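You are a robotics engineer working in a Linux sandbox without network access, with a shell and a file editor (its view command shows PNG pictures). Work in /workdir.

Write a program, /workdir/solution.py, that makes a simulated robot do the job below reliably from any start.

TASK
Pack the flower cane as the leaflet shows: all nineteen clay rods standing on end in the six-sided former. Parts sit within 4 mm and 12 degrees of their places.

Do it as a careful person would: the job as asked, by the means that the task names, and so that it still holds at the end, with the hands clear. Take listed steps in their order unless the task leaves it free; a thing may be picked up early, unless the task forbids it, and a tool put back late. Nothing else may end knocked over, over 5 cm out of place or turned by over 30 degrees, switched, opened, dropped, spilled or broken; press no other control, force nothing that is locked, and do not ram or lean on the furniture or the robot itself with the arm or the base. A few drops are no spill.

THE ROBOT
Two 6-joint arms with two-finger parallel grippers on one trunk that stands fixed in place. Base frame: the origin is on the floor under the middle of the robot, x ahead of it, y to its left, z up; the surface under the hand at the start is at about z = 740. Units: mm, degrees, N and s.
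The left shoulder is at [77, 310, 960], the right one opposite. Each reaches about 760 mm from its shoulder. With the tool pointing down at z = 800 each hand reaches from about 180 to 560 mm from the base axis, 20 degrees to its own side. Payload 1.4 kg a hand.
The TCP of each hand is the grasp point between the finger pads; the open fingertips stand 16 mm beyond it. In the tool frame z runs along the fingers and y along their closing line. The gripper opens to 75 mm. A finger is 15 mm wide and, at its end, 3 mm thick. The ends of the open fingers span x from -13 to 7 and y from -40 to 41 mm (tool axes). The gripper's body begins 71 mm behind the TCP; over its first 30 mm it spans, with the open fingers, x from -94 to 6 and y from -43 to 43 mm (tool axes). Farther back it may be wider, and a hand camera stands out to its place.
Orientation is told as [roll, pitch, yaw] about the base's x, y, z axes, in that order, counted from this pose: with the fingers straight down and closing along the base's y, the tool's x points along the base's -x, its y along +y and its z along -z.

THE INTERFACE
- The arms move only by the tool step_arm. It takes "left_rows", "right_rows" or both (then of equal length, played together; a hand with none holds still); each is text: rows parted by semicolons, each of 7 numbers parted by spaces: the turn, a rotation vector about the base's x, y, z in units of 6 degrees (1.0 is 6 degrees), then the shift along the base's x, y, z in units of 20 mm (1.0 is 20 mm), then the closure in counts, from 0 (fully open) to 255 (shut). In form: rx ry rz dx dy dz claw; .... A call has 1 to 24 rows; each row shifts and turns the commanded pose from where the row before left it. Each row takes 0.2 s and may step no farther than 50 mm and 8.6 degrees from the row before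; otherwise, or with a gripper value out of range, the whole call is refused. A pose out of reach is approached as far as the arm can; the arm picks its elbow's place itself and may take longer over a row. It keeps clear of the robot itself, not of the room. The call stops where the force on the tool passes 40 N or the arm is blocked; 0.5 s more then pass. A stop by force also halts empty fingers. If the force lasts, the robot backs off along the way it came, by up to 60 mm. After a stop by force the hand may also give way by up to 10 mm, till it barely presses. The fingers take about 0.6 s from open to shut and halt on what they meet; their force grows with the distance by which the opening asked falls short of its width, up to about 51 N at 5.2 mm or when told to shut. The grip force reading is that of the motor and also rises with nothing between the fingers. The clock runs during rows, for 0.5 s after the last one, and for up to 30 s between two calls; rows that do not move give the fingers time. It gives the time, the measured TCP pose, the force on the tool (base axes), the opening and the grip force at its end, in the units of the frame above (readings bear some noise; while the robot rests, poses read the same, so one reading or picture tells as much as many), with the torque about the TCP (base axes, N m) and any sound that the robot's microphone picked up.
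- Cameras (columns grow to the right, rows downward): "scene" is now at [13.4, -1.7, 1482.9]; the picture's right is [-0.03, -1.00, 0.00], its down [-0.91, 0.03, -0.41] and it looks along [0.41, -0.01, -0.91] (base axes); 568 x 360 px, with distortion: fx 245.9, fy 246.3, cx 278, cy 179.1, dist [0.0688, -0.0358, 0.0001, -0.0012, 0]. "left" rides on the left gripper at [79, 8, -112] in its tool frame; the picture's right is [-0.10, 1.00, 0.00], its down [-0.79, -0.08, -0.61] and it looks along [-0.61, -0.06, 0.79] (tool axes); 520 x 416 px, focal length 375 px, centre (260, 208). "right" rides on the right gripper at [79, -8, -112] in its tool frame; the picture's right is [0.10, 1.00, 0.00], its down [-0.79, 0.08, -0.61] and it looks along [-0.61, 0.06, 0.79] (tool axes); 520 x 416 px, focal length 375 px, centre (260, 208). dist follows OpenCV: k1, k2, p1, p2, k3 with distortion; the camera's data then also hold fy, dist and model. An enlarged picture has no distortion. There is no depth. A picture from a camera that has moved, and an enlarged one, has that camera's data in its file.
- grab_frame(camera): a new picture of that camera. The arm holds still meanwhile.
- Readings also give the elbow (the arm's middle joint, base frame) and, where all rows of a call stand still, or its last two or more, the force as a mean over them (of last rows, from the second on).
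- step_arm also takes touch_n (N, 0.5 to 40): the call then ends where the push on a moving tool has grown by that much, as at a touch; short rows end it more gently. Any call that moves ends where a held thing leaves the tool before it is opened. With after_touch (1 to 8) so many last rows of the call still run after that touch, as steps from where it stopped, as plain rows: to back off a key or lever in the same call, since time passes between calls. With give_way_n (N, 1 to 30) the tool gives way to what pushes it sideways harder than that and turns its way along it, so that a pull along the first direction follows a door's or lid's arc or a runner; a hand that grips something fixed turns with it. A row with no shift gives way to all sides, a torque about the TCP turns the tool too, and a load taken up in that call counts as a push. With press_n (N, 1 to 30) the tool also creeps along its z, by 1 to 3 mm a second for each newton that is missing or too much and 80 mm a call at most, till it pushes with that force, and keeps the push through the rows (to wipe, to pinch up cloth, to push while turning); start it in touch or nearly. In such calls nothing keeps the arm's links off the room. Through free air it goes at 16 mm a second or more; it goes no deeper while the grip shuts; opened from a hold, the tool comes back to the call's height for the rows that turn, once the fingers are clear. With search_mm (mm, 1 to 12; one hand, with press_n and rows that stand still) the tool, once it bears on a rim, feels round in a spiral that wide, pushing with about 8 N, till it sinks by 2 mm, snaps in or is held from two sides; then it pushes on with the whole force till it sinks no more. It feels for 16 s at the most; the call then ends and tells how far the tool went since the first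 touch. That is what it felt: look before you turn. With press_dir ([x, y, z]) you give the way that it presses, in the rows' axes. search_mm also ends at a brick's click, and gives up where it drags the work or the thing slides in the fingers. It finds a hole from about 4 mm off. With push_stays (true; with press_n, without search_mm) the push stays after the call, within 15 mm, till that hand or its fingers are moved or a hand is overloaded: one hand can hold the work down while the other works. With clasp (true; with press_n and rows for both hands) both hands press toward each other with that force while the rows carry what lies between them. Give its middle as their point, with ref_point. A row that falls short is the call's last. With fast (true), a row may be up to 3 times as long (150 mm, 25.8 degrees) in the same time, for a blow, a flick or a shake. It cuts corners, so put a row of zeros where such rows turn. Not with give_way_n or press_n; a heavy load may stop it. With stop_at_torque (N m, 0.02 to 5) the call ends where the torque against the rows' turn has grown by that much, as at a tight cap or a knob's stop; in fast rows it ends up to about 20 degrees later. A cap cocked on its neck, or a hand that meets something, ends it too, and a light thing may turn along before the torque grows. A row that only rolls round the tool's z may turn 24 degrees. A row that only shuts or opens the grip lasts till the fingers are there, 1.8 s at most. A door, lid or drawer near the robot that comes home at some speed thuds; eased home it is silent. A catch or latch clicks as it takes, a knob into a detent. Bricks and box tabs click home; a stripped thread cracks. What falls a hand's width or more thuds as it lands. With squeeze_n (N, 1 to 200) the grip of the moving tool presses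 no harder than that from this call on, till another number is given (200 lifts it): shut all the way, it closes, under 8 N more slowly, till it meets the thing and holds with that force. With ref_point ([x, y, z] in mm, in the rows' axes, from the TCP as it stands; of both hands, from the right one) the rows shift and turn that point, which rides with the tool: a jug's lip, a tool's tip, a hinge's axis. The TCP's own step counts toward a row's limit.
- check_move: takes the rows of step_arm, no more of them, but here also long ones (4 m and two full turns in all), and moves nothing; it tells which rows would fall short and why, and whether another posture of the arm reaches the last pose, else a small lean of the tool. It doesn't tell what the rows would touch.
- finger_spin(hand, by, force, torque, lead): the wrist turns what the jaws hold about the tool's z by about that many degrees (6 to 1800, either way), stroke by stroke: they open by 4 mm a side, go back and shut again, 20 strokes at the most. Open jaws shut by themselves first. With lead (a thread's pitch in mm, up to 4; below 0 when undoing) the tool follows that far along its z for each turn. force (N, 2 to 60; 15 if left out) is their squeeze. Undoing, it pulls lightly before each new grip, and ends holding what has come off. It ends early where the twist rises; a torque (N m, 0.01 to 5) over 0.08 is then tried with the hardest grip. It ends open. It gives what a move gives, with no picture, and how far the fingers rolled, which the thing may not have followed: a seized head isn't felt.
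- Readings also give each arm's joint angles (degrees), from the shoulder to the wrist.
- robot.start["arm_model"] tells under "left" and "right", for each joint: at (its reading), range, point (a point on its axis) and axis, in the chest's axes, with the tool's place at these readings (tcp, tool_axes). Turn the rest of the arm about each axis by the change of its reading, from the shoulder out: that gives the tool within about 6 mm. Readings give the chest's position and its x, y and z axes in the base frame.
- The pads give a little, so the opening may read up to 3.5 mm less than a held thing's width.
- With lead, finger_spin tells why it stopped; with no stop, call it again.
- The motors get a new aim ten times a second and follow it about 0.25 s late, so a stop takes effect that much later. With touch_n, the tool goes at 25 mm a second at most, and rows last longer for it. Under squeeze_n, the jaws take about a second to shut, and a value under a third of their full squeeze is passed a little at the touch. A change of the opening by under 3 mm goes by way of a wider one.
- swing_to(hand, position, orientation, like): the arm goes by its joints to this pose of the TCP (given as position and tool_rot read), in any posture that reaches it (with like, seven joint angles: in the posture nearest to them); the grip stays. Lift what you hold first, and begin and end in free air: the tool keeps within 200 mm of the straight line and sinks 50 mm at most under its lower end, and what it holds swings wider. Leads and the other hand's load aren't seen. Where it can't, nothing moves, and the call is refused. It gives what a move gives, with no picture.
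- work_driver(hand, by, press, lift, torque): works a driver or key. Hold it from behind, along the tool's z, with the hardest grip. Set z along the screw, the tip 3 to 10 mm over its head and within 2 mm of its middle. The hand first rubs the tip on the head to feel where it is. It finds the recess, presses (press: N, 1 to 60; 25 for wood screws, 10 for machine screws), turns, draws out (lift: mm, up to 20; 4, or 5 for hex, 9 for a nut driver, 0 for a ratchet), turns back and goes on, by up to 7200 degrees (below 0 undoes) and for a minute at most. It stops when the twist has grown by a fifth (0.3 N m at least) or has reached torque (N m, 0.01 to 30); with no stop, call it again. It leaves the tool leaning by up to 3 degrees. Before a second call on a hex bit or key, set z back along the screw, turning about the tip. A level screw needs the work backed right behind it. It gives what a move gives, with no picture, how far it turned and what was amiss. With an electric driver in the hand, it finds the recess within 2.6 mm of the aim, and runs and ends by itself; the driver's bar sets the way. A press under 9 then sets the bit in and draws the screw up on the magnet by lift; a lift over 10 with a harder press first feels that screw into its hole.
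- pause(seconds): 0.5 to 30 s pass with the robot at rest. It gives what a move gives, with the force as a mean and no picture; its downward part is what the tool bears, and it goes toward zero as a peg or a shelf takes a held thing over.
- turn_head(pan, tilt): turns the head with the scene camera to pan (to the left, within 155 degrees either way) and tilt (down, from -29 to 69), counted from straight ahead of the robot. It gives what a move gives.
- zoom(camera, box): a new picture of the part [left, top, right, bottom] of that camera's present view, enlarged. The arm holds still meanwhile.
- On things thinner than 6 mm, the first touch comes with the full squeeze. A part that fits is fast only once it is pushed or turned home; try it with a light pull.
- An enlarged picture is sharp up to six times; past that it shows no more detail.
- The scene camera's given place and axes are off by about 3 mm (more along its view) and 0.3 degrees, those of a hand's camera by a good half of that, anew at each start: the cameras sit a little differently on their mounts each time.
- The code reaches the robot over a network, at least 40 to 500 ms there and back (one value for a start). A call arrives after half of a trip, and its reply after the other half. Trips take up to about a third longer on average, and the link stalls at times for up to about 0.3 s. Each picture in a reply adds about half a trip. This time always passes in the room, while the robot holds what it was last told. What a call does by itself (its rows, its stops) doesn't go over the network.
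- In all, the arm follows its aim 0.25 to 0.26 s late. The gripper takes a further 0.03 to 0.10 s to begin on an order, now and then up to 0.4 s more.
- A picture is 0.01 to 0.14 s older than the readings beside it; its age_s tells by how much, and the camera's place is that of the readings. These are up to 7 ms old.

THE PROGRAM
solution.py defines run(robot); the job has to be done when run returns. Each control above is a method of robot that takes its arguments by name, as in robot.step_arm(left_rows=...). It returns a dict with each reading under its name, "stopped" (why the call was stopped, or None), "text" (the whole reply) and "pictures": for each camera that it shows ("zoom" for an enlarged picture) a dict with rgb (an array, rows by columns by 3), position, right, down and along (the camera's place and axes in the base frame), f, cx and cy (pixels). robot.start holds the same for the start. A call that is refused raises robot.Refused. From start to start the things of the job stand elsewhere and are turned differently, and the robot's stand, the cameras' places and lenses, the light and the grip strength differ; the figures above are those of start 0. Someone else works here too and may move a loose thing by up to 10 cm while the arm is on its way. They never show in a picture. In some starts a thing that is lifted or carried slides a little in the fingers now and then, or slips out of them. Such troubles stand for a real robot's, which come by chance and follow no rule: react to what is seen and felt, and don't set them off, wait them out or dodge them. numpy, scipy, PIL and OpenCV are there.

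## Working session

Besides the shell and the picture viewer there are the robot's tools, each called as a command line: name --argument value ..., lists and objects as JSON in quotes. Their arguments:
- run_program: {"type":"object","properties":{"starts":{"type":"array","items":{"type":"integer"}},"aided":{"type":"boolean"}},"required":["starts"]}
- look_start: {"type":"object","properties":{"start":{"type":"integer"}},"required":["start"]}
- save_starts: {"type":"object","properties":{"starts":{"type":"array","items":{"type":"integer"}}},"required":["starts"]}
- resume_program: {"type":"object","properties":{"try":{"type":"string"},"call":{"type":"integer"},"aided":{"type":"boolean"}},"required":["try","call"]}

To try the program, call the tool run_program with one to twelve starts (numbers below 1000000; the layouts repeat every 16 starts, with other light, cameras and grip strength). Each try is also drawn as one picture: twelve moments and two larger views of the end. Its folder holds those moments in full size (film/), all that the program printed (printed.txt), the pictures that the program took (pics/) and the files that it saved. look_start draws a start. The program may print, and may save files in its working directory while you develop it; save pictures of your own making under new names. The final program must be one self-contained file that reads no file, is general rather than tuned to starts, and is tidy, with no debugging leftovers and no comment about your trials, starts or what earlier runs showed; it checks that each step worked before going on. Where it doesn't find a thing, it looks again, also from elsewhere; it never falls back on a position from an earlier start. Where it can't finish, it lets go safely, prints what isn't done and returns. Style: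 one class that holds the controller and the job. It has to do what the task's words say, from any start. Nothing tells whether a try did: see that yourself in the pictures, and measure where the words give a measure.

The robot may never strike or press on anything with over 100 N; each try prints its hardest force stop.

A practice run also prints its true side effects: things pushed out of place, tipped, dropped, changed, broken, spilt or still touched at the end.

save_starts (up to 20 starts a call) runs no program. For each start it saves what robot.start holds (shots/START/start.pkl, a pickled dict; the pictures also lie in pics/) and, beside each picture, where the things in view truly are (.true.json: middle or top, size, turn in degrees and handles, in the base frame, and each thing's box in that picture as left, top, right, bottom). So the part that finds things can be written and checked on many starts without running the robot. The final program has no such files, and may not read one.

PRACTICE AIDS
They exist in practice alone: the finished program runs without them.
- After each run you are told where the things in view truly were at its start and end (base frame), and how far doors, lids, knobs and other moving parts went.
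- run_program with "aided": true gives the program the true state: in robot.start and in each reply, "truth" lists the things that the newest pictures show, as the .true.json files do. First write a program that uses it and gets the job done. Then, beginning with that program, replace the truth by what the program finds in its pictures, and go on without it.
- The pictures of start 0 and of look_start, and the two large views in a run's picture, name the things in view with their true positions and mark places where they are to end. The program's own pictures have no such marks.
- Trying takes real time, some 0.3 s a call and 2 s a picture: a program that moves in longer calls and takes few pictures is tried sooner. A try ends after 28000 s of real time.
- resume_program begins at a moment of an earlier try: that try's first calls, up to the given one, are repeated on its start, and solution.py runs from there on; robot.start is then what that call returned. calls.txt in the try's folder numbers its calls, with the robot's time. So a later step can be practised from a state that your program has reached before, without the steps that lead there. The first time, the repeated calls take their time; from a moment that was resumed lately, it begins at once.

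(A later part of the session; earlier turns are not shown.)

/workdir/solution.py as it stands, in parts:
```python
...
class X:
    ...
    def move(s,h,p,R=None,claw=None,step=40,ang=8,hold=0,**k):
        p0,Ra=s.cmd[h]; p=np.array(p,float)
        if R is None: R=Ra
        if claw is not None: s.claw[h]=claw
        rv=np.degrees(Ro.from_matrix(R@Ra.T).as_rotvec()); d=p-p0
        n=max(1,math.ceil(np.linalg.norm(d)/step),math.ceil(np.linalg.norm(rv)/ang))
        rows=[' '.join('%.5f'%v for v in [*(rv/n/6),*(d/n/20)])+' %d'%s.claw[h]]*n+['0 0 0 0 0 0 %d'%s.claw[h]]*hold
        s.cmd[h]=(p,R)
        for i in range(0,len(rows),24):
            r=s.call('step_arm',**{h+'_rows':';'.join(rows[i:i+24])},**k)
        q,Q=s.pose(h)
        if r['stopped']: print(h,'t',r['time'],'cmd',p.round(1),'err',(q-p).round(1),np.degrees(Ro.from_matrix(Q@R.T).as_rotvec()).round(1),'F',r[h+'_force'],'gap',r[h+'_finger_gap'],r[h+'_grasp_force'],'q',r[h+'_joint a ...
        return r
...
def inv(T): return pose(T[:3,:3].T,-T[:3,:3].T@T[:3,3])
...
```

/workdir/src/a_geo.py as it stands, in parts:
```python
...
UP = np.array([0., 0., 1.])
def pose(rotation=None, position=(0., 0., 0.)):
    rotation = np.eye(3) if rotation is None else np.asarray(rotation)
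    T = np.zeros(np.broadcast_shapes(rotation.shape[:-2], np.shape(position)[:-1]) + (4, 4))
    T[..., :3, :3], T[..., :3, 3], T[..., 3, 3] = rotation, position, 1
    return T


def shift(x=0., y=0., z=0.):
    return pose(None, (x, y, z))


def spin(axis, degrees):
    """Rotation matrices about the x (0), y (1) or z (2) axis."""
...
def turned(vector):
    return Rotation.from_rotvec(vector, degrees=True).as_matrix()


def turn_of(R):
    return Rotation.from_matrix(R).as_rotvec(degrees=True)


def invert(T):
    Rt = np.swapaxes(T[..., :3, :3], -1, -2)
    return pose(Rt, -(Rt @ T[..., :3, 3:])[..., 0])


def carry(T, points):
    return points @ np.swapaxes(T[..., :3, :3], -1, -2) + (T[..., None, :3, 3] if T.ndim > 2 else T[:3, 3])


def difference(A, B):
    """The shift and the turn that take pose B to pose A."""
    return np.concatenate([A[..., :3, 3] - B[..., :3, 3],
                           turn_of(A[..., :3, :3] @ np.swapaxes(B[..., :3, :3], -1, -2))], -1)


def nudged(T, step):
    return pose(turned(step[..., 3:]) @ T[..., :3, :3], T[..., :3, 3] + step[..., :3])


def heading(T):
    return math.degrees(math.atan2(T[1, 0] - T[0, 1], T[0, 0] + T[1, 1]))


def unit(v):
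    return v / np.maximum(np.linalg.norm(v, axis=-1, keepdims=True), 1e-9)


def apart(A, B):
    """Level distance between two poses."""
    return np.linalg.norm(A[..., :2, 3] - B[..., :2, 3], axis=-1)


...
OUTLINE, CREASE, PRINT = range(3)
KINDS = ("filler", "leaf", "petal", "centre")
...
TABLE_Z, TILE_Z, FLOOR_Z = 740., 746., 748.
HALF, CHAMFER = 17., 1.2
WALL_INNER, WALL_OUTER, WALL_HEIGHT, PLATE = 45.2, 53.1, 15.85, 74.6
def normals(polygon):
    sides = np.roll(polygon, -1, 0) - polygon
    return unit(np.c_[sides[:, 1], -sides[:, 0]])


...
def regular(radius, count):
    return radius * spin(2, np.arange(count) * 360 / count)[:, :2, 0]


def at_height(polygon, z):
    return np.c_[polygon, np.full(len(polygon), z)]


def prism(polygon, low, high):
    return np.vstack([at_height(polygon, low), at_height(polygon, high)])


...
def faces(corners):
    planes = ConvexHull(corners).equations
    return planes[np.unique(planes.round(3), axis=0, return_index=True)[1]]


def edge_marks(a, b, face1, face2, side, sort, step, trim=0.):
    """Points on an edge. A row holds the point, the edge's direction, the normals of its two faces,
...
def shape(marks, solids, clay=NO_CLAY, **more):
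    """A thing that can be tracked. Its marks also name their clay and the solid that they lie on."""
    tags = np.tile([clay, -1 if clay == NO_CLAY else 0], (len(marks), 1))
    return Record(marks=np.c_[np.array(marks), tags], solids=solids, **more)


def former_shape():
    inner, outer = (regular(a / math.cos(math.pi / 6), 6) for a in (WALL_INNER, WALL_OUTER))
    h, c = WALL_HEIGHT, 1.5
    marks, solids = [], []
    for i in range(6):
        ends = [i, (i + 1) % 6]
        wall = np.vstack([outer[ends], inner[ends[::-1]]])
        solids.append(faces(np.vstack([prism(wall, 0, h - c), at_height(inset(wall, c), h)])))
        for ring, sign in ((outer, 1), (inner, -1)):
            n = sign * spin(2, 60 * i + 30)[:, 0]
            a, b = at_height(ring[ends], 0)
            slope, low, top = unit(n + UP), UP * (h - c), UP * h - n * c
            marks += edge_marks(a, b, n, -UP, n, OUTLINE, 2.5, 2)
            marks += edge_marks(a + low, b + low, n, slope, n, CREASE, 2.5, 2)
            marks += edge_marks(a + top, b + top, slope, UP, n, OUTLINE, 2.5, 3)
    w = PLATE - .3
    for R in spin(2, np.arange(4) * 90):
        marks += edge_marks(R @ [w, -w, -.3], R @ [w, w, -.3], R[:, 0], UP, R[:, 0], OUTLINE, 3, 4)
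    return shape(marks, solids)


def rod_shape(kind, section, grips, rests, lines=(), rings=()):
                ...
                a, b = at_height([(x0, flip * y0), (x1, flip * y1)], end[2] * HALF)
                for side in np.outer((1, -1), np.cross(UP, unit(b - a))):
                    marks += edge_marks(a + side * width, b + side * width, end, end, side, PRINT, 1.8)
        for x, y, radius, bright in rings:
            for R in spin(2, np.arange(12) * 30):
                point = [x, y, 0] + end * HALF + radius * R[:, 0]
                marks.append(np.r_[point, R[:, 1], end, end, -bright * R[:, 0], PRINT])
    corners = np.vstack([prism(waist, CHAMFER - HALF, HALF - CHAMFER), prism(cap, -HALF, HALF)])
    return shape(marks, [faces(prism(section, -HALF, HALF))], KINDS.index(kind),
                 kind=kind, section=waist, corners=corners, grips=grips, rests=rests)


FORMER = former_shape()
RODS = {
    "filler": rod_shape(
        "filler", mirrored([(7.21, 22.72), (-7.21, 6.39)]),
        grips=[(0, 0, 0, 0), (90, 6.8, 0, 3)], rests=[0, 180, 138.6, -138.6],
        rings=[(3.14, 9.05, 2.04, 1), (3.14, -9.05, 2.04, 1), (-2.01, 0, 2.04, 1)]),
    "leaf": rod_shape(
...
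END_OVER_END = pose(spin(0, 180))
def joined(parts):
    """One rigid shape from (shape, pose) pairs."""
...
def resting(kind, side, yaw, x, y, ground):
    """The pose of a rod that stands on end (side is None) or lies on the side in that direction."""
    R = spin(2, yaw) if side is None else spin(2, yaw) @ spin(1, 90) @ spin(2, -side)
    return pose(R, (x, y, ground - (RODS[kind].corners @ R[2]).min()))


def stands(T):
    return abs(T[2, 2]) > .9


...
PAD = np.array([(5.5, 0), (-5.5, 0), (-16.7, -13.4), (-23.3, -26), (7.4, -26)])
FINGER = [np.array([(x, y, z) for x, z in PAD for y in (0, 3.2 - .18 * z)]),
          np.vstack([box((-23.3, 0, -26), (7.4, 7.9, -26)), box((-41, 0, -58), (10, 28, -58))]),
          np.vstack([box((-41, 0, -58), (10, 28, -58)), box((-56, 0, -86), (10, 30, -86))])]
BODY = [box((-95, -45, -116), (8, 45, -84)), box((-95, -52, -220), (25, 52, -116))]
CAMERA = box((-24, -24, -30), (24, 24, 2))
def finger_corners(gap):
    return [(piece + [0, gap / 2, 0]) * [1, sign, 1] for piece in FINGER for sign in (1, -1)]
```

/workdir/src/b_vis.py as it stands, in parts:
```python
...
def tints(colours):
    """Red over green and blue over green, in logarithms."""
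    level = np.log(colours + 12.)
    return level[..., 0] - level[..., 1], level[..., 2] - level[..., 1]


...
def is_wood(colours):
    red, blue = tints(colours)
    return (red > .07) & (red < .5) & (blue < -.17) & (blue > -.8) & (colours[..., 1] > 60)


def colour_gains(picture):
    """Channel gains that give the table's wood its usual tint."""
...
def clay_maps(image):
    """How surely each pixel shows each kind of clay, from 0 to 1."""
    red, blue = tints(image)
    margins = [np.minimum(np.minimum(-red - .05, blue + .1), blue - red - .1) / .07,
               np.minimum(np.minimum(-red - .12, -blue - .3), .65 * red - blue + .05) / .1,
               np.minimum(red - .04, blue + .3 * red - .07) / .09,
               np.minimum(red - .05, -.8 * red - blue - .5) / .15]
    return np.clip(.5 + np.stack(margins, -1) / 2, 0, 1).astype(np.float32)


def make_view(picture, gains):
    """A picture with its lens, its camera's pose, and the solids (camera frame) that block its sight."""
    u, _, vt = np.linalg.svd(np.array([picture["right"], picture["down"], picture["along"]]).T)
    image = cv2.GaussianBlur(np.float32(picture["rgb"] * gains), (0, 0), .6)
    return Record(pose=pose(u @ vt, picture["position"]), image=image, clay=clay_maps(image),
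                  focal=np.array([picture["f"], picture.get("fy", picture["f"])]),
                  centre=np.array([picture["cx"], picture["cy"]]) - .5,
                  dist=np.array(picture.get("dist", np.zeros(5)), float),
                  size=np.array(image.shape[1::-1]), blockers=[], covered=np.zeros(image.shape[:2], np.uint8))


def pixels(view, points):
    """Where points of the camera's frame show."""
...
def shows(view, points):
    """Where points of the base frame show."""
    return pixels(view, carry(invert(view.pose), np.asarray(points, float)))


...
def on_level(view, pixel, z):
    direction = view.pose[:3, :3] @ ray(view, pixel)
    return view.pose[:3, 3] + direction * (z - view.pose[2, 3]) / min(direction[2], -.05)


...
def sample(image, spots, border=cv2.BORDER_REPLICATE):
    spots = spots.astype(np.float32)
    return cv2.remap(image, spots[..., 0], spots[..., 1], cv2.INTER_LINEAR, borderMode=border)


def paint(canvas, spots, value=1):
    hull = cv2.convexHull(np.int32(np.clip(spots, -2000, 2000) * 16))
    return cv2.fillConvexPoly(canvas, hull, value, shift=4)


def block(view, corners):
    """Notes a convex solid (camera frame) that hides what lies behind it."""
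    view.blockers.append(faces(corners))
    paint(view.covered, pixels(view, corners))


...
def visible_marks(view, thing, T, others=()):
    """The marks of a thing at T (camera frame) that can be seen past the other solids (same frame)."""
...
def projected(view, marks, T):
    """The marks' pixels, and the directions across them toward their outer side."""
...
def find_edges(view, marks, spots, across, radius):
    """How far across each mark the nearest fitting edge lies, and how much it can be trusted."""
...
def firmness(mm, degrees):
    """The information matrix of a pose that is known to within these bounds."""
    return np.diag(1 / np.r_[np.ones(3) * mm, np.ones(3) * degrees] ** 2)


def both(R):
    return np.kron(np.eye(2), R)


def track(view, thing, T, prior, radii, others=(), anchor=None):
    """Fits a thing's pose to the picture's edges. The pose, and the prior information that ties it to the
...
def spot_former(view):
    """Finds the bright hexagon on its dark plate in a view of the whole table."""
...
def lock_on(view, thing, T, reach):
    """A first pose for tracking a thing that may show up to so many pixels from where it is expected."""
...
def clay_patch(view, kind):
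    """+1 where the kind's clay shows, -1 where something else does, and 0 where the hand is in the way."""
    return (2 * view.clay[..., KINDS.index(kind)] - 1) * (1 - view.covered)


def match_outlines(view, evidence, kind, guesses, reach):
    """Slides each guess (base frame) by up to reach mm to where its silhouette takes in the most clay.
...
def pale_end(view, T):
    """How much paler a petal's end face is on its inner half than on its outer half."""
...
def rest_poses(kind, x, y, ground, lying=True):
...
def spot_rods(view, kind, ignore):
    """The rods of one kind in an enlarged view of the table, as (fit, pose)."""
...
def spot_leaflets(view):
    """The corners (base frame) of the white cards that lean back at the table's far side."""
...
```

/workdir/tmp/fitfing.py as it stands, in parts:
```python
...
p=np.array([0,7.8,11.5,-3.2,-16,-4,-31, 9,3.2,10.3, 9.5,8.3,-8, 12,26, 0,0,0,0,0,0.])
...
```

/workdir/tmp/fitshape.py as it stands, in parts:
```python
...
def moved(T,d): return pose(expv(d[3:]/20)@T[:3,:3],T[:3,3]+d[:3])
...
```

View /workdir/tmp/a.png

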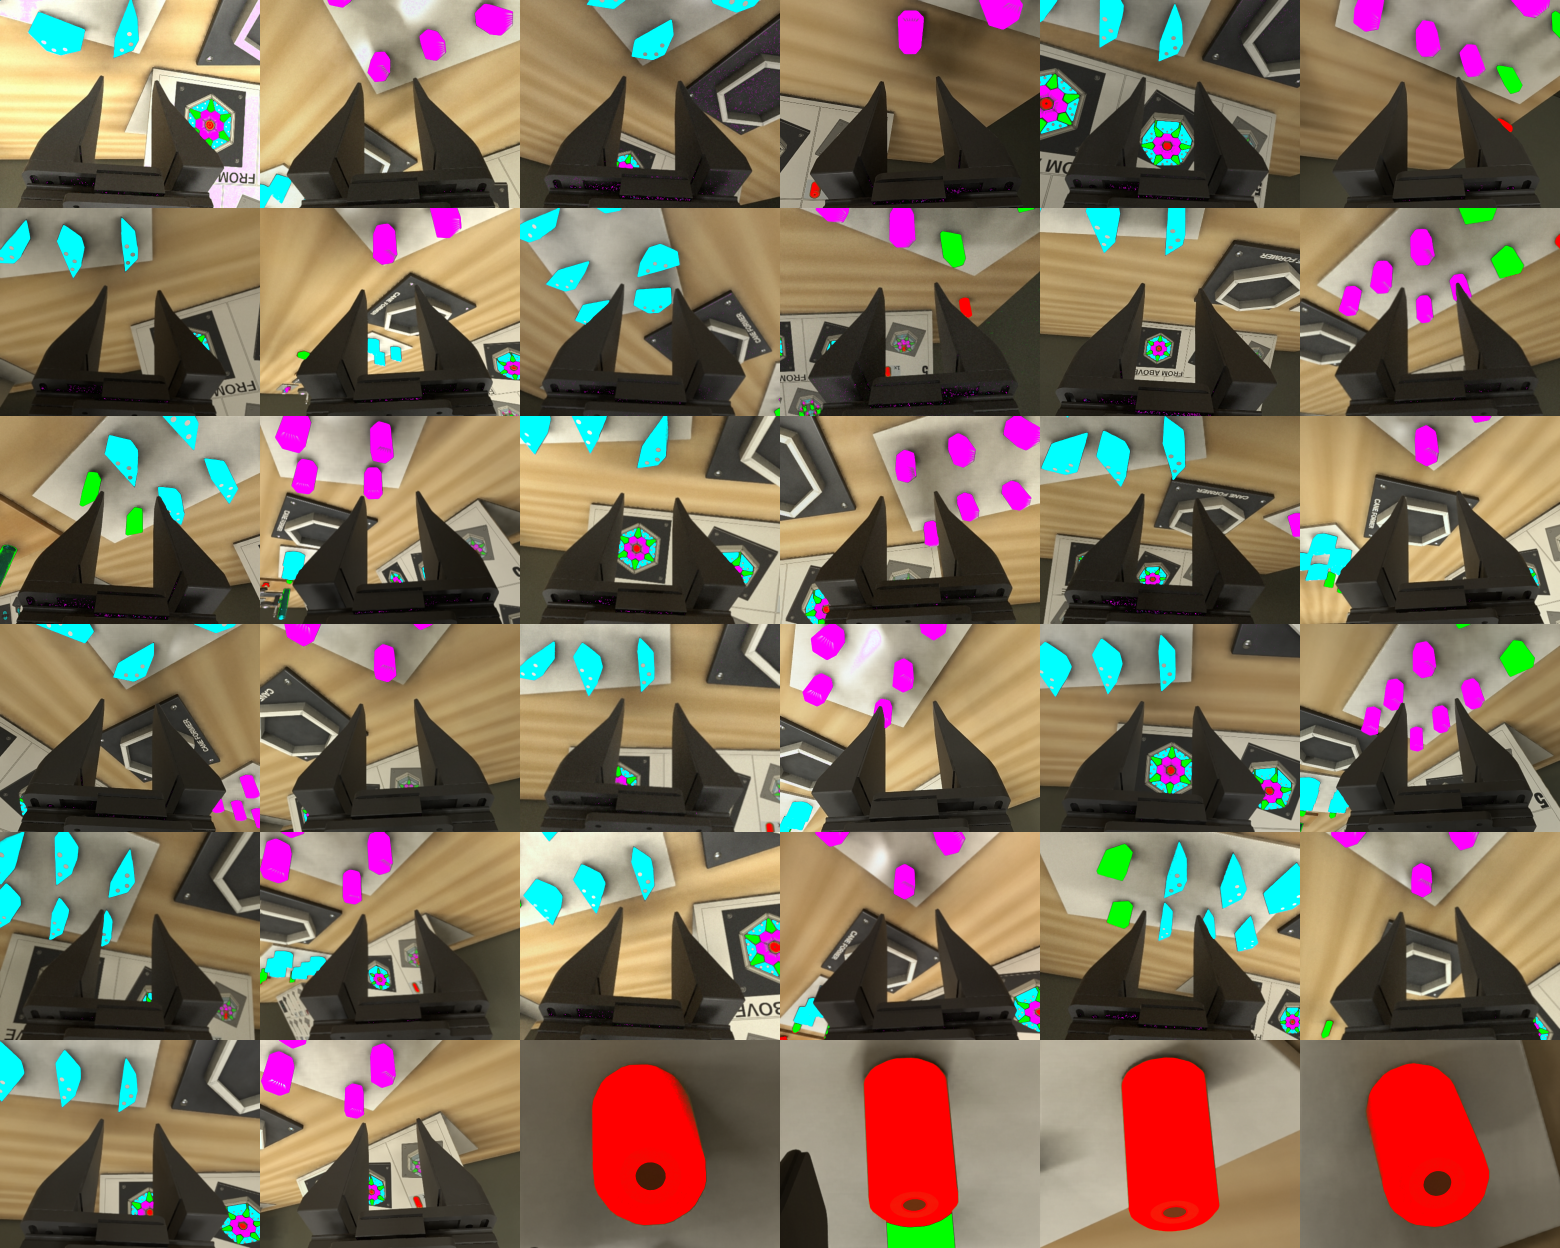

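```bash
cd /workdir; sed -i 's/np.minimum(red - .04, blue + .3 \* red - .07) \/ .09/np.minimum(red - .05, blue + .3 * red - .1) \/ .09/; s/np.float32(picture\["rgb"\] \* gains), (0, 0)/np.float32(np.minimum(picture["rgb"] * gains, 255 * gains.min())), (0, 0)/' src/b_vis.py
python - <<'EOF'
import pickle,glob
exec(open('src/a_geo.py').read());exec(open('src/b_vis.py').read())
np.set_printoptions(precision=3,suppress=True,linewidth=170)
st,log=pickle.load(open('runs/011_start160/log.pkl','rb'))
for i in(4,5,14,15):
    l=log[i];p=list(l[2]['pictures'].values())[0];print(l[0],l[1],{k:(np.round(v,4).tolist() if k!='model' else v) for k,v in p.items() if k!='rgb'},list(l[2].keys()))
R0=np.diag([-1.,1,-1])
for f in sorted(glob.glob('runs/011*/log.pkl'))[:3]:
    st,log=pickle.load(open(f,'rb'))
    for h in('left','right'):
        M=[invert(pose(Rotation.from_euler('xyz',log[i-1][2][h+'_tool_rot'],True).as_matrix()@R0,log[i-1][2][h+'_position']))@make_view(l[2]['pictures'][h],np.ones(3)).pose for i,l in enumerate(log) if l[0]=='grab_frame' and l[1]['camera']==h]
        print(h,np.mean([m[:3,3] for m in M],0),np.std([m[:3,3] for m in M],0),np.mean([m[:3,:3] for m in M],0).T.ravel(),st['pictures'][h]['f'])
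EOF
python tmp/fitfing.py right | tail -1;python tmp/fitfing.py left | tail -1; grep -v "^ *$" runs/011_start160/calls.txt | sed -n 10,14p | cut -c1-200
```

```text
zoom {'camera': 'scene', 'box': [79, 103, 269, 223]} {'position': [24.0, 0.1, 1493.1], 'right': [0.0012, -1.0, 0.0], 'down': [-0.8387, -0.001, -0.5446], 'along': [0.5446, 0.0006, -0.8387], 'f': 711.5, 'cx': 586.2, 'cy': 226.3, 'age_s': 0.052} ['stopped', 'text', '3.00 times; it has an f, cx and cy of its own', 'truth', 'pictures']
zoom {'camera': 'scene', 'box': [183, 103, 373, 223]} {'position': [24.0, 0.1, 1493.1], 'right': [0.0012, -1.0, 0.0], 'down': [-0.8387, -0.001, -0.5446], 'along': [0.5446, 0.0006, -0.8387], 'f': 711.5, 'cx': 283.5, 'cy': 226.3, 'age_s': 0.041} ['stopped', 'text', '3.00 times; it has an f, cx and cy of its own', 'truth', 'pictures']
[0.13, -86.44, 3.59, -10.48, -16.5, -3.68, -34.77, 11.65, 1.48, -2.07, 5.63, 8.94, -7.43, 20.3, 17.1, -0.0, 0.75, -0.0, 3.0, 0.05, 5.83] 0.3338716603374525
[0.19, 9.72, 13.9, -4.83, -16.53, 0.73, -36.01, 4.39, 6.04, 10.94, 8.11, 7.9, -15.56, 8.75, 16.63, -0.0, -0.41, 0.0, -0.55, -0.08, -0.99] 0.20133775339813492
10 9.3 s zoom
11 12.3 s step_arm
12 14.1 s step_arm
13 14.3 s grab_frame
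14 14.8 s zoomTraceback (most recent call last):
  File "<stdin>", line 6, in <module>
IndexError: list index out of range
```

```bash
cd /workdir; python - <<'EOF'
import pickle,glob
exec(open('src/a_geo.py').read());exec(open('src/b_vis.py').read())
np.set_printoptions(precision=3,suppress=True,linewidth=170)
R0=np.diag([-1.,1,-1])
for f in sorted(glob.glob('runs/011*/log.pkl'))[:2]:
    st,log=pickle.load(open(f,'rb'))
    for h in('left','right'):
        M=[invert(pose(Rotation.from_euler('xyz',log[i-1][2][h+'_tool_rot'],True).as_matrix()@R0,log[i-1][2][h+'_position']))@make_view(l[2]['pictures'][h],np.ones(3)).pose for i,l in enumerate(log) if l[0]=='grab_frame' and l[1]['camera']==h]
        print(h,np.mean([m[:3,3] for m in M],0),np.std([m[:3,3] for m in M],0),np.mean([m[:3,:3] for m in M],0).T.ravel(),st['pictures'][h]['f'])
F=pickle.load(open('tmp/fing.pkl','rb'));print([(v['h'][0],v['g'],v['z']) for v in F])
ims=[]
for v in [v for v in F if v['h']=='left' and v['z']][:6]:
    im=np.uint8(255*(v['rgb']/255)**.55);T=invert(v['M'])
    w=Record(focal=v['f'],centre=v['c'],dist=np.zeros(5))
    for c in finger_corners(v['g'])[:2]:
        for p in pixels(w,carry(T,c+[1,0,14.5])): cv2.circle(im,np.int32(p),2,(255,0,0),-1)
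    ims.append(im)
cv2.imwrite('tmp/a.png',np.vstack([np.hstack(ims[:3]),np.hstack(ims[3:6])])[...,::-1])
EOF
```

```text
left [  79.888    7.647 -112.893] [0.108 0.271 0.126] [-0.098  0.995 -0.001 -0.787 -0.078 -0.612 -0.61  -0.059  0.791] 375.0
right [  79.215   -8.036 -112.366] [0.253 0.277 0.102] [ 0.097  0.995  0.    -0.787  0.077 -0.613 -0.61   0.06   0.79 ] 375.0
left [  80.475    7.873 -113.246] [0.113 0.196 0.275] [-0.097  0.995 -0.002 -0.787 -0.078 -0.612 -0.609 -0.058  0.791] 375.0
right [  79.709   -8.406 -112.527] [0.267 0.088 0.153] [ 0.097  0.995 -0.002 -0.787  0.076 -0.612 -0.609  0.061  0.791] 375.0
[('r', 75.0, False), ('r', 75.0, True), ('r', 75.0, True), ('r', 46.0, False), ('r', 46.0, True), ('r', 46.0, True), ('r', 19.0, False), ('r', 19.0, True), ('r', 0.0, False), ('r', 0.0, True), ('l', 75.0, False), ('l', 75.0, True), ('l', 75.0, True), ('l', 46.0, False), ('l', 46.0, True), ('l', 46.0, True), ('l', 19.0, False), ('l', 19.0, True), ('l', 0.0, False), ('l', 0.0, True)]
```

View /workdir/tmp/a.png

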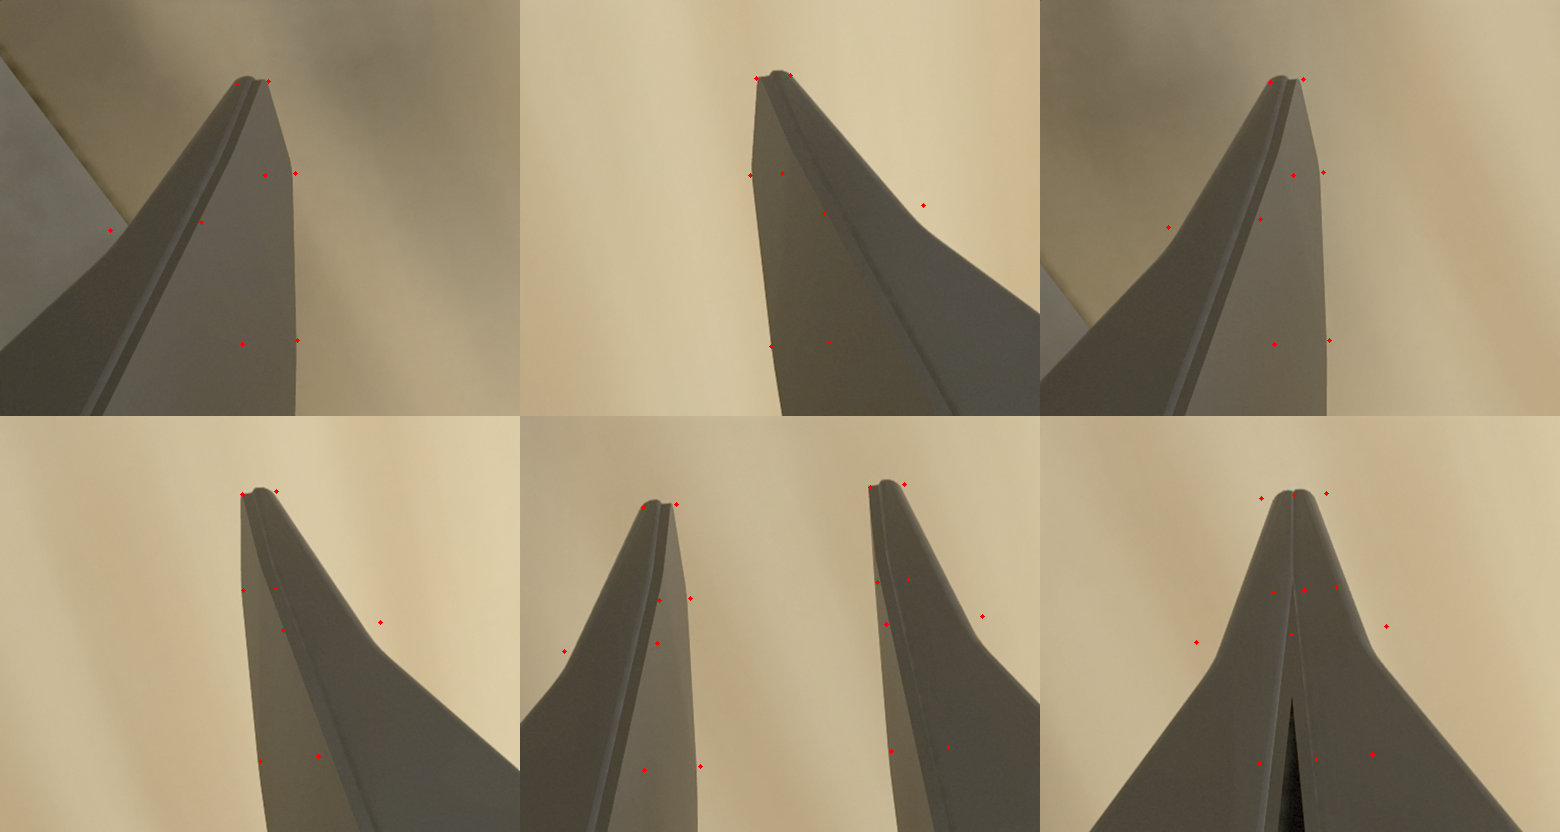

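```bash
cd /workdir; python - <<'EOF'
s=open('src/a_geo.py').read()
s=s.replace('''                 kind=kind, section=waist, corners=corners, grips=grips, rests=rests)''','''                 section=waist, corners=corners, skin=skin, grips=grips, rests=rests)''')
s=s.replace('''    return shape(marks, [faces(prism(section''','''    skin = np.vstack([at_height(dotted(waist, 4), z) for z in (-HALF, -6, 6, HALF)] + [prism(.4 * section, -HALF, HALF)])
    return shape(marks, [faces(prism(section''')
s=s.replace('''def at_height(''','''def dotted(polygon, step):
    """Points all round a polygon."""
    return np.vstack([np.linspace(a, b, math.ceil(np.linalg.norm(b - a) / step), endpoint=False)
                      for a, b in zip(polygon, np.roll(polygon, -1, 0))])


def at_height(''')
s=s.replace("    return shape(marks, solids)\n","    return shape(marks, solids, skin=at_height(np.vstack([dotted(inner, 5), dotted(outer, 5)]), h))\n")
s+='''

def fingers_shape(gap):
    """The edges that the dark fingertips show to the hand's camera."""
    edges = [((5.5, 0, 0), (-5.5, 0, 0), (0, -1, 0)), ((-5.5, 0, 0), (-16.7, 0, -13.4), (0, -1, 0)),
             ((5.5, 3.1, -1), (5, 7.6, -24), (0, 1, 0)), ((5.5, 0, 0), (5.5, 1, 0), (1, 0, 1))]
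    marks, facing = [], unit(np.array([1., 0, -1]))
    for sign, (a, b, side) in itertools.product((1, -1), np.array(edges, float)):
        flip, out = np.array([1, sign, 1]), np.array([0, gap / 2, 0])
        marks += edge_marks((a + out) * flip, (b + out) * flip, facing, facing, side * flip, PRINT, 1.5)
    return shape(marks, [])


def slot_poses():
    """Where each rod belongs in the former's frame, in the leaflet's order."""
    rings = (("filler", 37.5, 30, 6), ("leaf", 37.4, 0, 6), ("petal", 20.2, 30, 6), ("centre", 0, 0, 1))
    return [(kind, pose(spin(2, first + 60 * k)) @ shift(radius, 0, HALF))
            for kind, radius, first, count in rings for k in range(count)]


def room_around(kind, T, others, offsets):
    """The free play of an upright rod at T, shifted by each offset along its own x and y, among the
    other (kind, pose) rods and the walls. All poses are in the former's frame."""
    def outline(k, P):
        return carry(P, at_height(RODS[k].section, 0))[:, :2]

    own, moves = outline(kind, T), offsets @ T[:2, :2].T
    walls = normals(regular(1, 6))
    room = (WALL_INNER - (own @ walls.T).max(0) - moves @ walls.T).min(1)
    for other in itertools.starmap(outline, others):
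        sense = [np.sign(np.linalg.det([p[1] - p[0], p[2] - p[1]])) for p in (own, other)]
        axes = np.vstack([sense[0] * normals(own), -sense[1] * normals(other)])
        room = np.minimum(room, ((other @ axes.T).min(0) - (own @ axes.T).max(0) - moves @ axes.T).max(1))
    return room
'''
open('src/a_geo.py','w').write(s)
EOF
cat > src/c_kin.py <<'EOF'


# ---------------------------------------------------------------- arms

FINGERS_DOWN = np.diag([-1., 1., -1.])
WRIST_TO_TCP, TCP_TO_TIPS = np.array([44, 0, 166.3]), np.array([1, 0, 14.5])
UPPER_ARM, FOREARM, WRIST_LINK = np.array([0, 0, 264.]), np.array([245, 0, 60.]), np.array([0, 0, -74.])
JOINT_LIMITS = np.array([[-140, -88, -88, -178, -88, -118], [140, 118, 85, -2, 88, 118]])

# How far each joint stays behind its command when it goes up or down, and how much that scatters.
USUAL_LAG = np.array([[.3, 1.2, .7, .55, .6, .65], [-.35, -1.6, -.8, -.7, -.6, -.6]])
LAG_SCATTER = np.array([.07, .12, .2, .22, .1, .1])

# What the readings don't tell: joint zeros, sag, wind-up of the gears, the place of the arm's base and
# of its hand, and a remainder that holds only near the present posture.
ZERO, SAG, WINDUP, BASE, MOUNT, NEARBY = slice(0, 6), slice(6, 10), slice(10, 16), slice(16, 19), slice(19, 25), slice(25, 31)
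USUAL_ERRORS = np.r_[np.zeros(10), .45, .08, .15, .1, .17, .1, np.zeros(15)]
ERROR_SPREAD = np.r_[1.2, 1.2, 1.5, 2, 2, 2.5, 1, 1, 3, 3, .15, .04, .08, .08, .08, .08, 9, 9, 3,
                     3, 3, 3, 1.5, 1.5, 1.5, 1.5, 1.5, 1.5, .3, .3, .3]


def forward(arm, joints):
    """The TCP's pose at these joint angles, and the levers of the hand's weight about joints 2 to 5."""
    q = np.moveaxis(joints, -1, 0)
    R1 = spin(2, q[0])
    R2, R3, R4 = (R1 @ spin(1, a) for a in np.cumsum(q[1:4], 0))
    R = R4 @ spin(0, q[4]) @ spin(2, q[5]) @ FINGERS_DOWN
    p2 = arm.shoulder + 20 * R1[..., 0]
    p3 = p2 + R2 @ UPPER_ARM
    p4 = p3 + R3 @ FOREARM
    wrist = p4 + R4 @ WRIST_LINK
    mass = wrist + R @ [10., 0, 60]
    axles = ((R1[..., 1], p2), (R1[..., 1], p3), (R1[..., 1], p4), (R4[..., 0], wrist))
    levers = np.stack([np.cross(mass - point, axis)[..., 2] for axis, point in axles], -1)
    return pose(R, wrist + R @ WRIST_TO_TCP), levers / 400


def inverse(arm, T):
    """The joint angles for a pose of the TCP, and the elbow's bend, which is 0 out of reach."""
    w = T[..., :3, 3] - T[..., :3, :3] @ WRIST_TO_TCP - arm.shoulder
    swing = np.degrees(np.arctan2(w[..., 1], w[..., 0]))
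    M = spin(2, -swing) @ T[..., :3, :3] @ FINGERS_DOWN
    pitch = np.arctan2(M[..., 0, 2], M[..., 2, 2])
    r = np.hypot(w[..., 0], w[..., 1]) - 20 - WRIST_LINK[2] * np.sin(pitch)
    z = w[..., 2] - WRIST_LINK[2] * np.cos(pitch)
    a, b = UPPER_ARM[2], np.linalg.norm(FOREARM)
    bend = np.arccos(np.clip((r * r + z * z - a * a - b * b) / (2 * a * b), -1, 1))
    lean = np.arctan2(r, z) - np.arctan2(b * np.sin(bend), a + b * np.cos(bend))
    elbow = bend - math.atan2(FOREARM[0], FOREARM[2])
    rest = [lean, elbow, pitch - lean - elbow, -np.arcsin(np.clip(M[..., 1, 2], -1, 1)), np.arctan2(M[..., 1, 0], M[..., 1, 1])]
    return np.stack([swing, *np.degrees(rest)], -1), np.degrees(bend)


def sagging(arm, joints, errors):
    bent = np.zeros(np.broadcast_shapes(joints.shape, errors[..., ZERO].shape))
    bent[..., 1:5] = errors[..., SAG] * forward(arm, joints)[1]
    return errors[..., ZERO] + bent


def mounting(errors):
    return nudged(shift(*TCP_TO_TIPS), errors[..., MOUNT])


def displacement(errors):
    step = errors[..., NEARBY].copy()
    step[..., :3] += errors[..., BASE]
    return step


def link_angles(arm, errors=None):
    """Where the links stand: the motors are ahead of them by a share of the lag."""
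    errors = arm.errors if errors is None else errors
    return arm.reading - errors[..., WINDUP] * (arm.command - arm.reading)


def hand_pose(arm, links=None, errors=None):
    """The true pose of the hand, as far as it is known."""
    errors = arm.errors if errors is None else errors
    links = link_angles(arm, errors) if links is None else links
    return nudged(forward(arm, links + sagging(arm, links, errors))[0] @ mounting(errors), displacement(errors))


def tool_pose(arm, H):
    back = displacement(arm.errors)
    return pose(turned(-back[3:]) @ H[..., :3, :3], H[..., :3, 3] - back[:3]) @ invert(mounting(arm.errors))


def links_for(arm, H):
    true = inverse(arm, tool_pose(arm, H))[0]
    return true - sagging(arm, true - sagging(arm, true, arm.errors), arm.errors)


def strain(arm, H):
    """How awkward these hand poses are for the arm: infinite where it can't work at them."""
    joints, bend = inverse(arm, tool_pose(arm, H))
    joints = joints - arm.errors[ZERO]
    spare = np.minimum(joints - JOINT_LIMITS[0], JOINT_LIMITS[1] - joints).min(-1)
    cost = (np.maximum(50 - bend, 0) / 14) ** 2 + (np.maximum(14 - spare, 0) / 6) ** 2 + (joints[..., 4] / 60) ** 2
    return np.where((bend > 14) & (spare > 4), cost, np.inf)


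def sensitivity(arm, T):
    """How a thing that the hand's camera sees at T would move with each of the arm's errors."""
    relative = invert(hand_pose(arm)) @ T
    return difference(hand_pose(arm, errors=arm.errors + 1e-2 * np.eye(len(arm.errors))) @ relative, T).T / 1e-2


def doubt(arm, T):
    """The covariance of a pose that is measured with the hand's camera."""
    J = sensitivity(arm, T)
    return J @ arm.spread @ J.T


def hand_solids(arm, gap):
    """The hand's convex pieces, with how much more room than the fingertips each needs."""
    pieces = finger_corners(gap) + BODY + [carry(arm.camera, CAMERA)]
    return list(zip(pieces, (0, 0, 2, 2, 4, 4, 5, 5, 5)))


def clearance(solids, poses, points, ground):
    """The room between the hand, at each of these poses, and the points and the ground."""
    room = np.full(len(poses), 30.)
    local = carry(invert(poses), points)
    for corners, extra in solids:
        floor = ground if extra < 4 else TILE_Z + 3
        room = np.minimum(room, carry(poses, corners)[..., 2].min(1) - floor - extra + 1.5)
        i, j = np.nonzero(((local > corners.min(0) - 30) & (local < corners.max(0) + 30)).all(2))
        planes = faces(corners)
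        np.minimum.at(room, i, (local[i, j] @ planes[:, :3].T + planes[:, 3]).max(1) - extra)
    return room


def level_pose(yaw, tilt, position):
    """A hand whose fingers close level, across the yaw, and lean toward it by the tilt."""
    return pose(spin(2, yaw) @ spin(1, -np.asarray(tilt, float)) @ FINGERS_DOWN, position)


def lean_cost(H):
    """A hand that leans far sees less, above all when it leans away from its camera."""
    tilt = np.degrees(np.arcsin(np.clip(-H[..., 2, 0], -1, 1)))
    return (np.maximum(tilt - 10, 0) / 25) ** 2 + (np.maximum(-tilt, 0) / 22) ** 2


def grips_on(rod):
    """Every way to take a rod as it rests: the hand's poses in the rod's frame, with widths and costs."""
    body, T = RODS[rod.kind], rod.pose
    corners = carry(T, body.corners)
    low, top = corners[:, 2].min(), corners[:, 2].max()
    if stands(T):
        depth = 11. if rod.kind == "filler" else 9.
        ways = [(T[:3, :3] @ spin(2, angle)[:, 0], carry(T, np.array([x, y, 0])), cost) for angle, x, y, cost in body.grips]
    else:
        depth = top - low - (1. if rod.kind in ("filler", "leaf") else 2.5)
        ways = [(np.cross(UP, T[:3, 2]), T[:3, 3] + along * T[:3, 2], 0) for along in (-9, -4, 4, 9)]
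        ways.append((T[:3, 2], T[:3, 3], 1))
    tilts = np.arange(-45, 56, 5)
    pad = np.insert(np.vstack([dotted(PAD * s + (1 - s) * PAD.mean(0), 1) for s in (1, .8, .6)]), 1, 0, axis=1)
    pads = carry(level_pose(0, tilts, (0, 0, 0)), pad)
    lowest = pads[..., 2].min(1)
    used = pads[..., 2] < lowest[:, None] + min(depth, 10)
    ahead = (pads[..., 0] * used).sum(1) / used.sum(1)
    poses, widths, costs = [], [], []
    for (closing, middle, cost), sign in itertools.product(ways, (1, -1)):
        across = sign * unit(closing * [1, 1, 0])
        span, front = corners @ across, np.cross(across, UP)
        middle = (middle + across * ((span.max() + span.min()) / 2 - middle @ across)) * [1, 1, 0]
        tips = middle - np.outer(ahead, front) + np.outer(top - depth - lowest, UP)
        poses.append(invert(T) @ level_pose(math.degrees(math.atan2(front[1], front[0])), tilts, tips))
        widths += [np.ptp(span)] * len(tilts)
        costs += [cost] * len(tilts)
    return Record(poses=np.vstack(poses), widths=np.array(widths), costs=np.array(costs, float))
EOF
cat > src/d_job.py <<'EOF'


# ---------------------------------------------------------------- the job

SQUEEZE = 6.
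JAW_PLAY, RELEASE_PLAY = 15., 7.
STAGING_COST = 7.


def raised(T, by):
    return shift(z=by) @ T


class CanePacker:
    """Controls both arms and packs the cane. A step that goes wrong raises RuntimeError."""

    def __init__(self, robot):
        self.robot = robot
        self.arms = [self.make_arm("left", 1), self.make_arm("right", -1)]
        self.scene_gains = colour_gains(robot.start["pictures"]["scene"])
        self.former = None
        self.cards, self.clutter, self.spots, self.loose = [], np.zeros((0, 3)), [], []
        self.slots = [Record(kind=kind, place=place, rod=None) for kind, place in slot_poses()]

    def make_arm(self, side, sign):
        start = self.robot.start
        arm = Record(side=side, sign=sign, shoulder=np.array([60., 300 * sign, 960]), claw=0, held=None,
                     errors=USUAL_ERRORS.copy(), spread=np.diag(ERROR_SPREAD ** 2), lag=USUAL_LAG.copy(),
                     gains=np.ones(3), parked=False, calibrated=False)
        self.read(arm, start)
        arm.command = arm.reading.copy()
        tips = forward(arm, arm.reading)[0] @ shift(*TCP_TO_TIPS)
        arm.camera = invert(tips) @ make_view(start["pictures"][side], arm.gains).pose
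        return arm

    # ------------------------------------------------------------ moving

    @staticmethod
    def read(arm, reply):
        """Takes the joint angles from a reply, sharpened with its reading of the TCP."""
        j, s = reply[arm.side + "_joint angles"], -arm.sign
        joints = np.array([s * j[0], j[1], j[3] - 90, j[4] - 90, s * (90 - j[5]), -s * j[6]])
        rotation = Rotation.from_euler("xyz", reply[arm.side + "_tool_rot"], degrees=True).as_matrix()
        told, reckoned = pose(rotation @ FINGERS_DOWN, reply[arm.side + "_position"]), forward(arm, joints)[0]
        weights = np.array([.5, .5, .5, 1, 1, 1])
        J = difference(forward(arm, joints + .01 * np.eye(6))[0], reckoned).T / .01 * weights[:, None]
        arm.reading = joints + np.linalg.solve(J.T @ J + np.eye(6), J.T @ (weights * difference(told, reckoned)))
        arm.gap = reply[arm.side + "_finger_gap"]

    def resync(self, arm):
        """Makes the robot's commanded pose a known one again: the pose at which the arm stands."""
        T = forward(arm, arm.reading)[0]
        angles = Rotation.from_matrix(T[:3, :3] @ FINGERS_DOWN).as_euler("xyz", degrees=True)
        arm.command = arm.reading.copy()
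        try:
            self.read(arm, self.robot.swing_to(hand=arm.side, position=T[:3, 3].tolist(), orientation=angles.tolist()))
        except self.robot.Refused as refusal:
            print(f"The {arm.side} arm keeps its command: {refusal}")

    def send(self, arm, commands, **options):
        """Plays joint commands as rows of step_arm."""
        for first in range(0, len(commands), 24):
            batch = np.vstack([arm.command, commands[first:first + 24]])
            tools = forward(arm, batch)[0]
            steps = difference(tools[1:], tools[:-1])
            rows = ";".join(" ".join(f"{v:.5f}" for v in (*step[3:] / 6, *step[:3] / 20)) + f" {arm.claw}" for step in steps)
            before = forward(arm, arm.reading)[0]
            reply = self.robot.step_arm(**{arm.side + "_rows": rows}, **options)
            self.read(arm, reply)
            self.time = reply["time"]  #D
            arm.command, arm.parked = batch[-1], False
            self.forget(arm, difference(forward(arm, arm.reading)[0], before))
            if reply["stopped"] or np.abs(arm.command - arm.reading).max() > 6:
                self.log("STOP", reply["stopped"], arm.command - arm.reading, reply[arm.side + "_force"], reply["text"][-300:])  #D
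                self.resync(arm)
                raise RuntimeError(f"the {arm.side} arm stopped: {reply['stopped'] or 'it fell short'}")

    @staticmethod
    def forget(arm, step):
        """What was learnt about one posture fades as the hand leaves it."""
        keep = np.ones(len(arm.errors))
        keep[NEARBY] = math.exp(-.01 - np.linalg.norm(step[:3]) / 300 - np.linalg.norm(step[3:]) / 50)
        arm.errors = arm.errors * keep
        arm.spread = arm.spread * np.outer(keep, keep) + np.diag((1 - keep ** 2) * ERROR_SPREAD ** 2)

    @staticmethod
    def route(arm, waypoints, stride):
        """Link angles, one set a row, from where the arm is through the waypoints."""
        path = [link_angles(arm)]
        for goal in waypoints:
            tools = forward(arm, np.linspace(path[-1], goal, 9))[0]
            steps = difference(tools[1:], tools[:-1])
            size = max(np.linalg.norm(steps[:, :3], axis=1).max() / stride, np.linalg.norm(steps[:, 3:], axis=1).max() / 6.5)
            path += list(np.linspace(path[-1], goal, math.ceil(8 * size) + 2)[1:])
        return np.array(path)

    def move(self, arm, waypoints, stride=34., free=True):
        """Goes through link angles. Each joint is commanded ahead of its goal by its lag, which is
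        learnt anew where the arm is free of contact."""
        path = self.route(arm, waypoints, stride)
        path = np.vstack([path[:-1], path[-2] + np.outer((.45, .8, 1), path[-1] - path[-2])])
        gain = 1 + arm.errors[WINDUP]
        way, ways = np.zeros(6), []
        for step in np.diff(path, axis=0):
            way = np.where(np.abs(step) > 1e-3, np.sign(step), way)
            ways.append(way)
        way = np.where(np.abs(path[-1] - path[0]) + np.ptp(path, axis=0) > .02, way, 0)
        idle = .6 * (arm.command - path[0])
        leads = np.array([np.select([w * np.abs(way) > 0, w * np.abs(way) < 0], arm.lag * gain, idle) for w in ways])
        commands = np.vstack([path[0] + .8 * leads[0] + .2 * idle, path[1:] + leads])
        commands = np.clip(commands, JOINT_LIMITS[0] + .3, JOINT_LIMITS[1] - .3)
        self.send(arm, np.vstack([commands, commands[-1]]))
        self.moves.append((arm.side, path[-1] - path[0], way, arm.lag.copy(), arm.command - arm.reading, path[-1] - link_angles(arm), free, path[-1]))  #D
        if free:
            arm.lag += .5 * (arm.command - arm.reading - arm.lag) * [way > 0, way < 0]
            arm.lag = USUAL_LAG * np.clip(arm.lag / USUAL_LAG, .2, 2.2)

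    def reach(self, arm, *goals, **options):
        """Moves the hand through these poses."""
        goals = np.array(goals)
        if inverse(arm, tool_pose(arm, goals))[1].min() < 5:
            raise RuntimeError(f"the {arm.side} arm can't reach there")
        self.move(arm, links_for(arm, goals), **options)

    def settle(self, arm, goal, frame, bounds, tries=5, free=True):
        """Corrects the hand's pose until a frame that rides with it (given as it lies at the goal) is
        within bounds along and about its own axes. Only the joints that help are moved. Gives the
        largest error that is left, as a share of its bound."""
        ride, scale = invert(goal) @ frame, both(frame[:3, :3]).T / np.array(bounds)[:, None]
        subsets = np.array(list(itertools.product((0, 1), repeat=6))[1:])
        for turn in range(tries + 1):
            links = link_angles(arm)
            here = hand_pose(arm) @ ride
            error = scale @ difference(frame, here)
            if np.abs(error).max() <= 1 or turn == tries:
                break
            J = scale @ difference(hand_pose(arm, links + .01 * np.eye(6)) @ ride, here).T / .01
            noise = ((J * LAG_SCATTER) ** 2).sum(0)
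            parts = J * subsets[:, None]
            gram = np.swapaxes(parts, 1, 2) @ parts + np.diag(.05 * noise / LAG_SCATTER + 1e-6)
            steps = np.linalg.solve(gram, (error @ parts)[..., None])[..., 0]
            reversing = steps * (arm.command - arm.reading) < 0
            cost = ((error - steps @ J.T) ** 2).sum(1) + (subsets * (1 + reversing)) @ noise
            self.move(arm, [links + steps[cost.argmin()]], stride=8, free=free)
        self.log("  settle", turn, error * bounds)  #D
        return np.abs(error).max()

    def jaws(self, arm, gap):
        """Opens the fingers to this gap, or shuts them gently at 0."""
        arm.claw = int(np.clip(round(255 * (1 - gap / 75)), 0, 255))
        self.send(arm, np.tile(arm.command, (3, 1)), squeeze_n=SQUEEZE)

    def obstacles(self, without=None):
        """Points on everything that stands on the table."""
        points = [self.clutter] + [carry(RODS[rod.kind].skin, rod.pose) if False else carry(rod.pose, RODS[rod.kind].skin)
                                   for rod in self.rods() if rod is not without]
        if self.former is not None:
            points.append(carry(self.former, FORMER.skin))
        return np.vstack(points)

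    def travel(self, arm, goal, gap=None):
        """Takes the hand, with what it holds, to a pose by the lowest way that is clear."""
        for other in self.arms:
            if other is not arm:
                self.park(other)
        self.cross(arm, goal, gap)

    def cross(self, arm, goal, gap=None):
        if gap is not None:
            arm.claw = int(np.clip(round(255 * (1 - gap / 75)), 0, 255))
        solids, points = hand_solids(arm, max(arm.gap, gap or 0)), self.obstacles()
        if arm.held:
            solids.append((carry(arm.held.pose, RODS[arm.held.kind].corners), 0))
        ends, end, found = np.array([hand_pose(arm), goal]), links_for(arm, goal), []
        inward = unit((arm.shoulder - ends[:, :3, 3]) * [1, 1, 0])
        at_ends = clearance(solids, ends, points, TILE_Z)
        for rise, pull in ((0, 0), (20, 0), (40, 10), (70, 30), (40, 70), (110, 70), (90, 140), (160, 160)):
            vias = pose(None, rise * UP + pull * inward) @ ends
            usable = np.isfinite(strain(arm, vias)) & (rise > 0)
            waypoints = [*links_for(arm, vias)[usable], end]
            poses = hand_pose(arm, self.route(arm, waypoints, 20))
            need = np.minimum(at_ends[:, None] - 2 + .3 * apart(ends[:, None], poses), 16).min(0)
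            found.append(((clearance(solids, poses, points, TILE_Z) - need).min(), waypoints))
            if found[-1][0] >= 0:
                break
        self.log("  travel", len(found), round(max(f[0] for f in found), 1), at_ends)  #D
        self.move(arm, max(found, key=lambda f: f[0])[1])

    def park(self, arm):
        if not arm.parked:
            self.cross(arm, level_pose(40 * arm.sign, 0, (170, 520 * arm.sign, 985)))
            arm.parked = True

    # ------------------------------------------------------------ seeing

    def rods(self):
        return self.loose + [slot.rod for slot in self.slots if slot.rod]

    def look(self, arm, around=None):
        """A picture from the hand, enlarged round these points of the base frame if any are given."""
        camera = hand_pose(arm) @ arm.camera
        if around is None:
            picture = self.robot.grab_frame(camera=arm.side)["pictures"][arm.side]
        else:
            wide = make_view(self.robot.start["pictures"][arm.side], arm.gains)
            spots = np.clip(pixels(wide, carry(invert(camera), around)), 0, wide.size)
            half = wide.size * np.clip((np.ptp(spots, axis=0) / wide.size).max(), .28, .95) / 2
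            middle = np.clip((spots.min(0) + spots.max(0)) / 2, half, wide.size - half)
            frame = np.r_[middle - half, middle + half].astype(int).tolist()
            picture = self.robot.zoom(camera=arm.side, box=frame)["pictures"]["zoom"]
        view = make_view(picture, arm.gains)
        view.pose, view.picture = camera, picture
        for corners in finger_corners(arm.gap) + BODY[:1]:
            block(view, carry(invert(arm.camera), corners))
        return view

    @staticmethod
    def learn(arm, view, seen, truth, information):
        """Updates the arm's errors from a thing that was seen at one pose and truly is at another."""
        relative, before = invert(hand_pose(arm)) @ seen, arm.errors
        noise = np.linalg.inv(information) + np.linalg.inv(firmness(.12, .06))
        for _ in range(3):
            seen = hand_pose(arm) @ relative
            J = sensitivity(arm, seen)
            K = arm.spread @ J.T @ np.linalg.inv(J @ arm.spread @ J.T + noise)
            arm.errors = before + K @ (difference(truth, seen) + J @ (arm.errors - before))
        arm.spread = arm.spread - K @ J @ arm.spread
        view.pose = hand_pose(arm) @ arm.camera
        return hand_pose(arm) @ relative

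    def survey(self):
        """Finds the former, the leaflets and the loose rods with the head's camera."""
        for arm in self.arms:
            self.park(arm)
        self.robot.turn_head(pan=0, tilt=57)
        picture = self.robot.grab_frame(camera="scene")["pictures"]["scene"]
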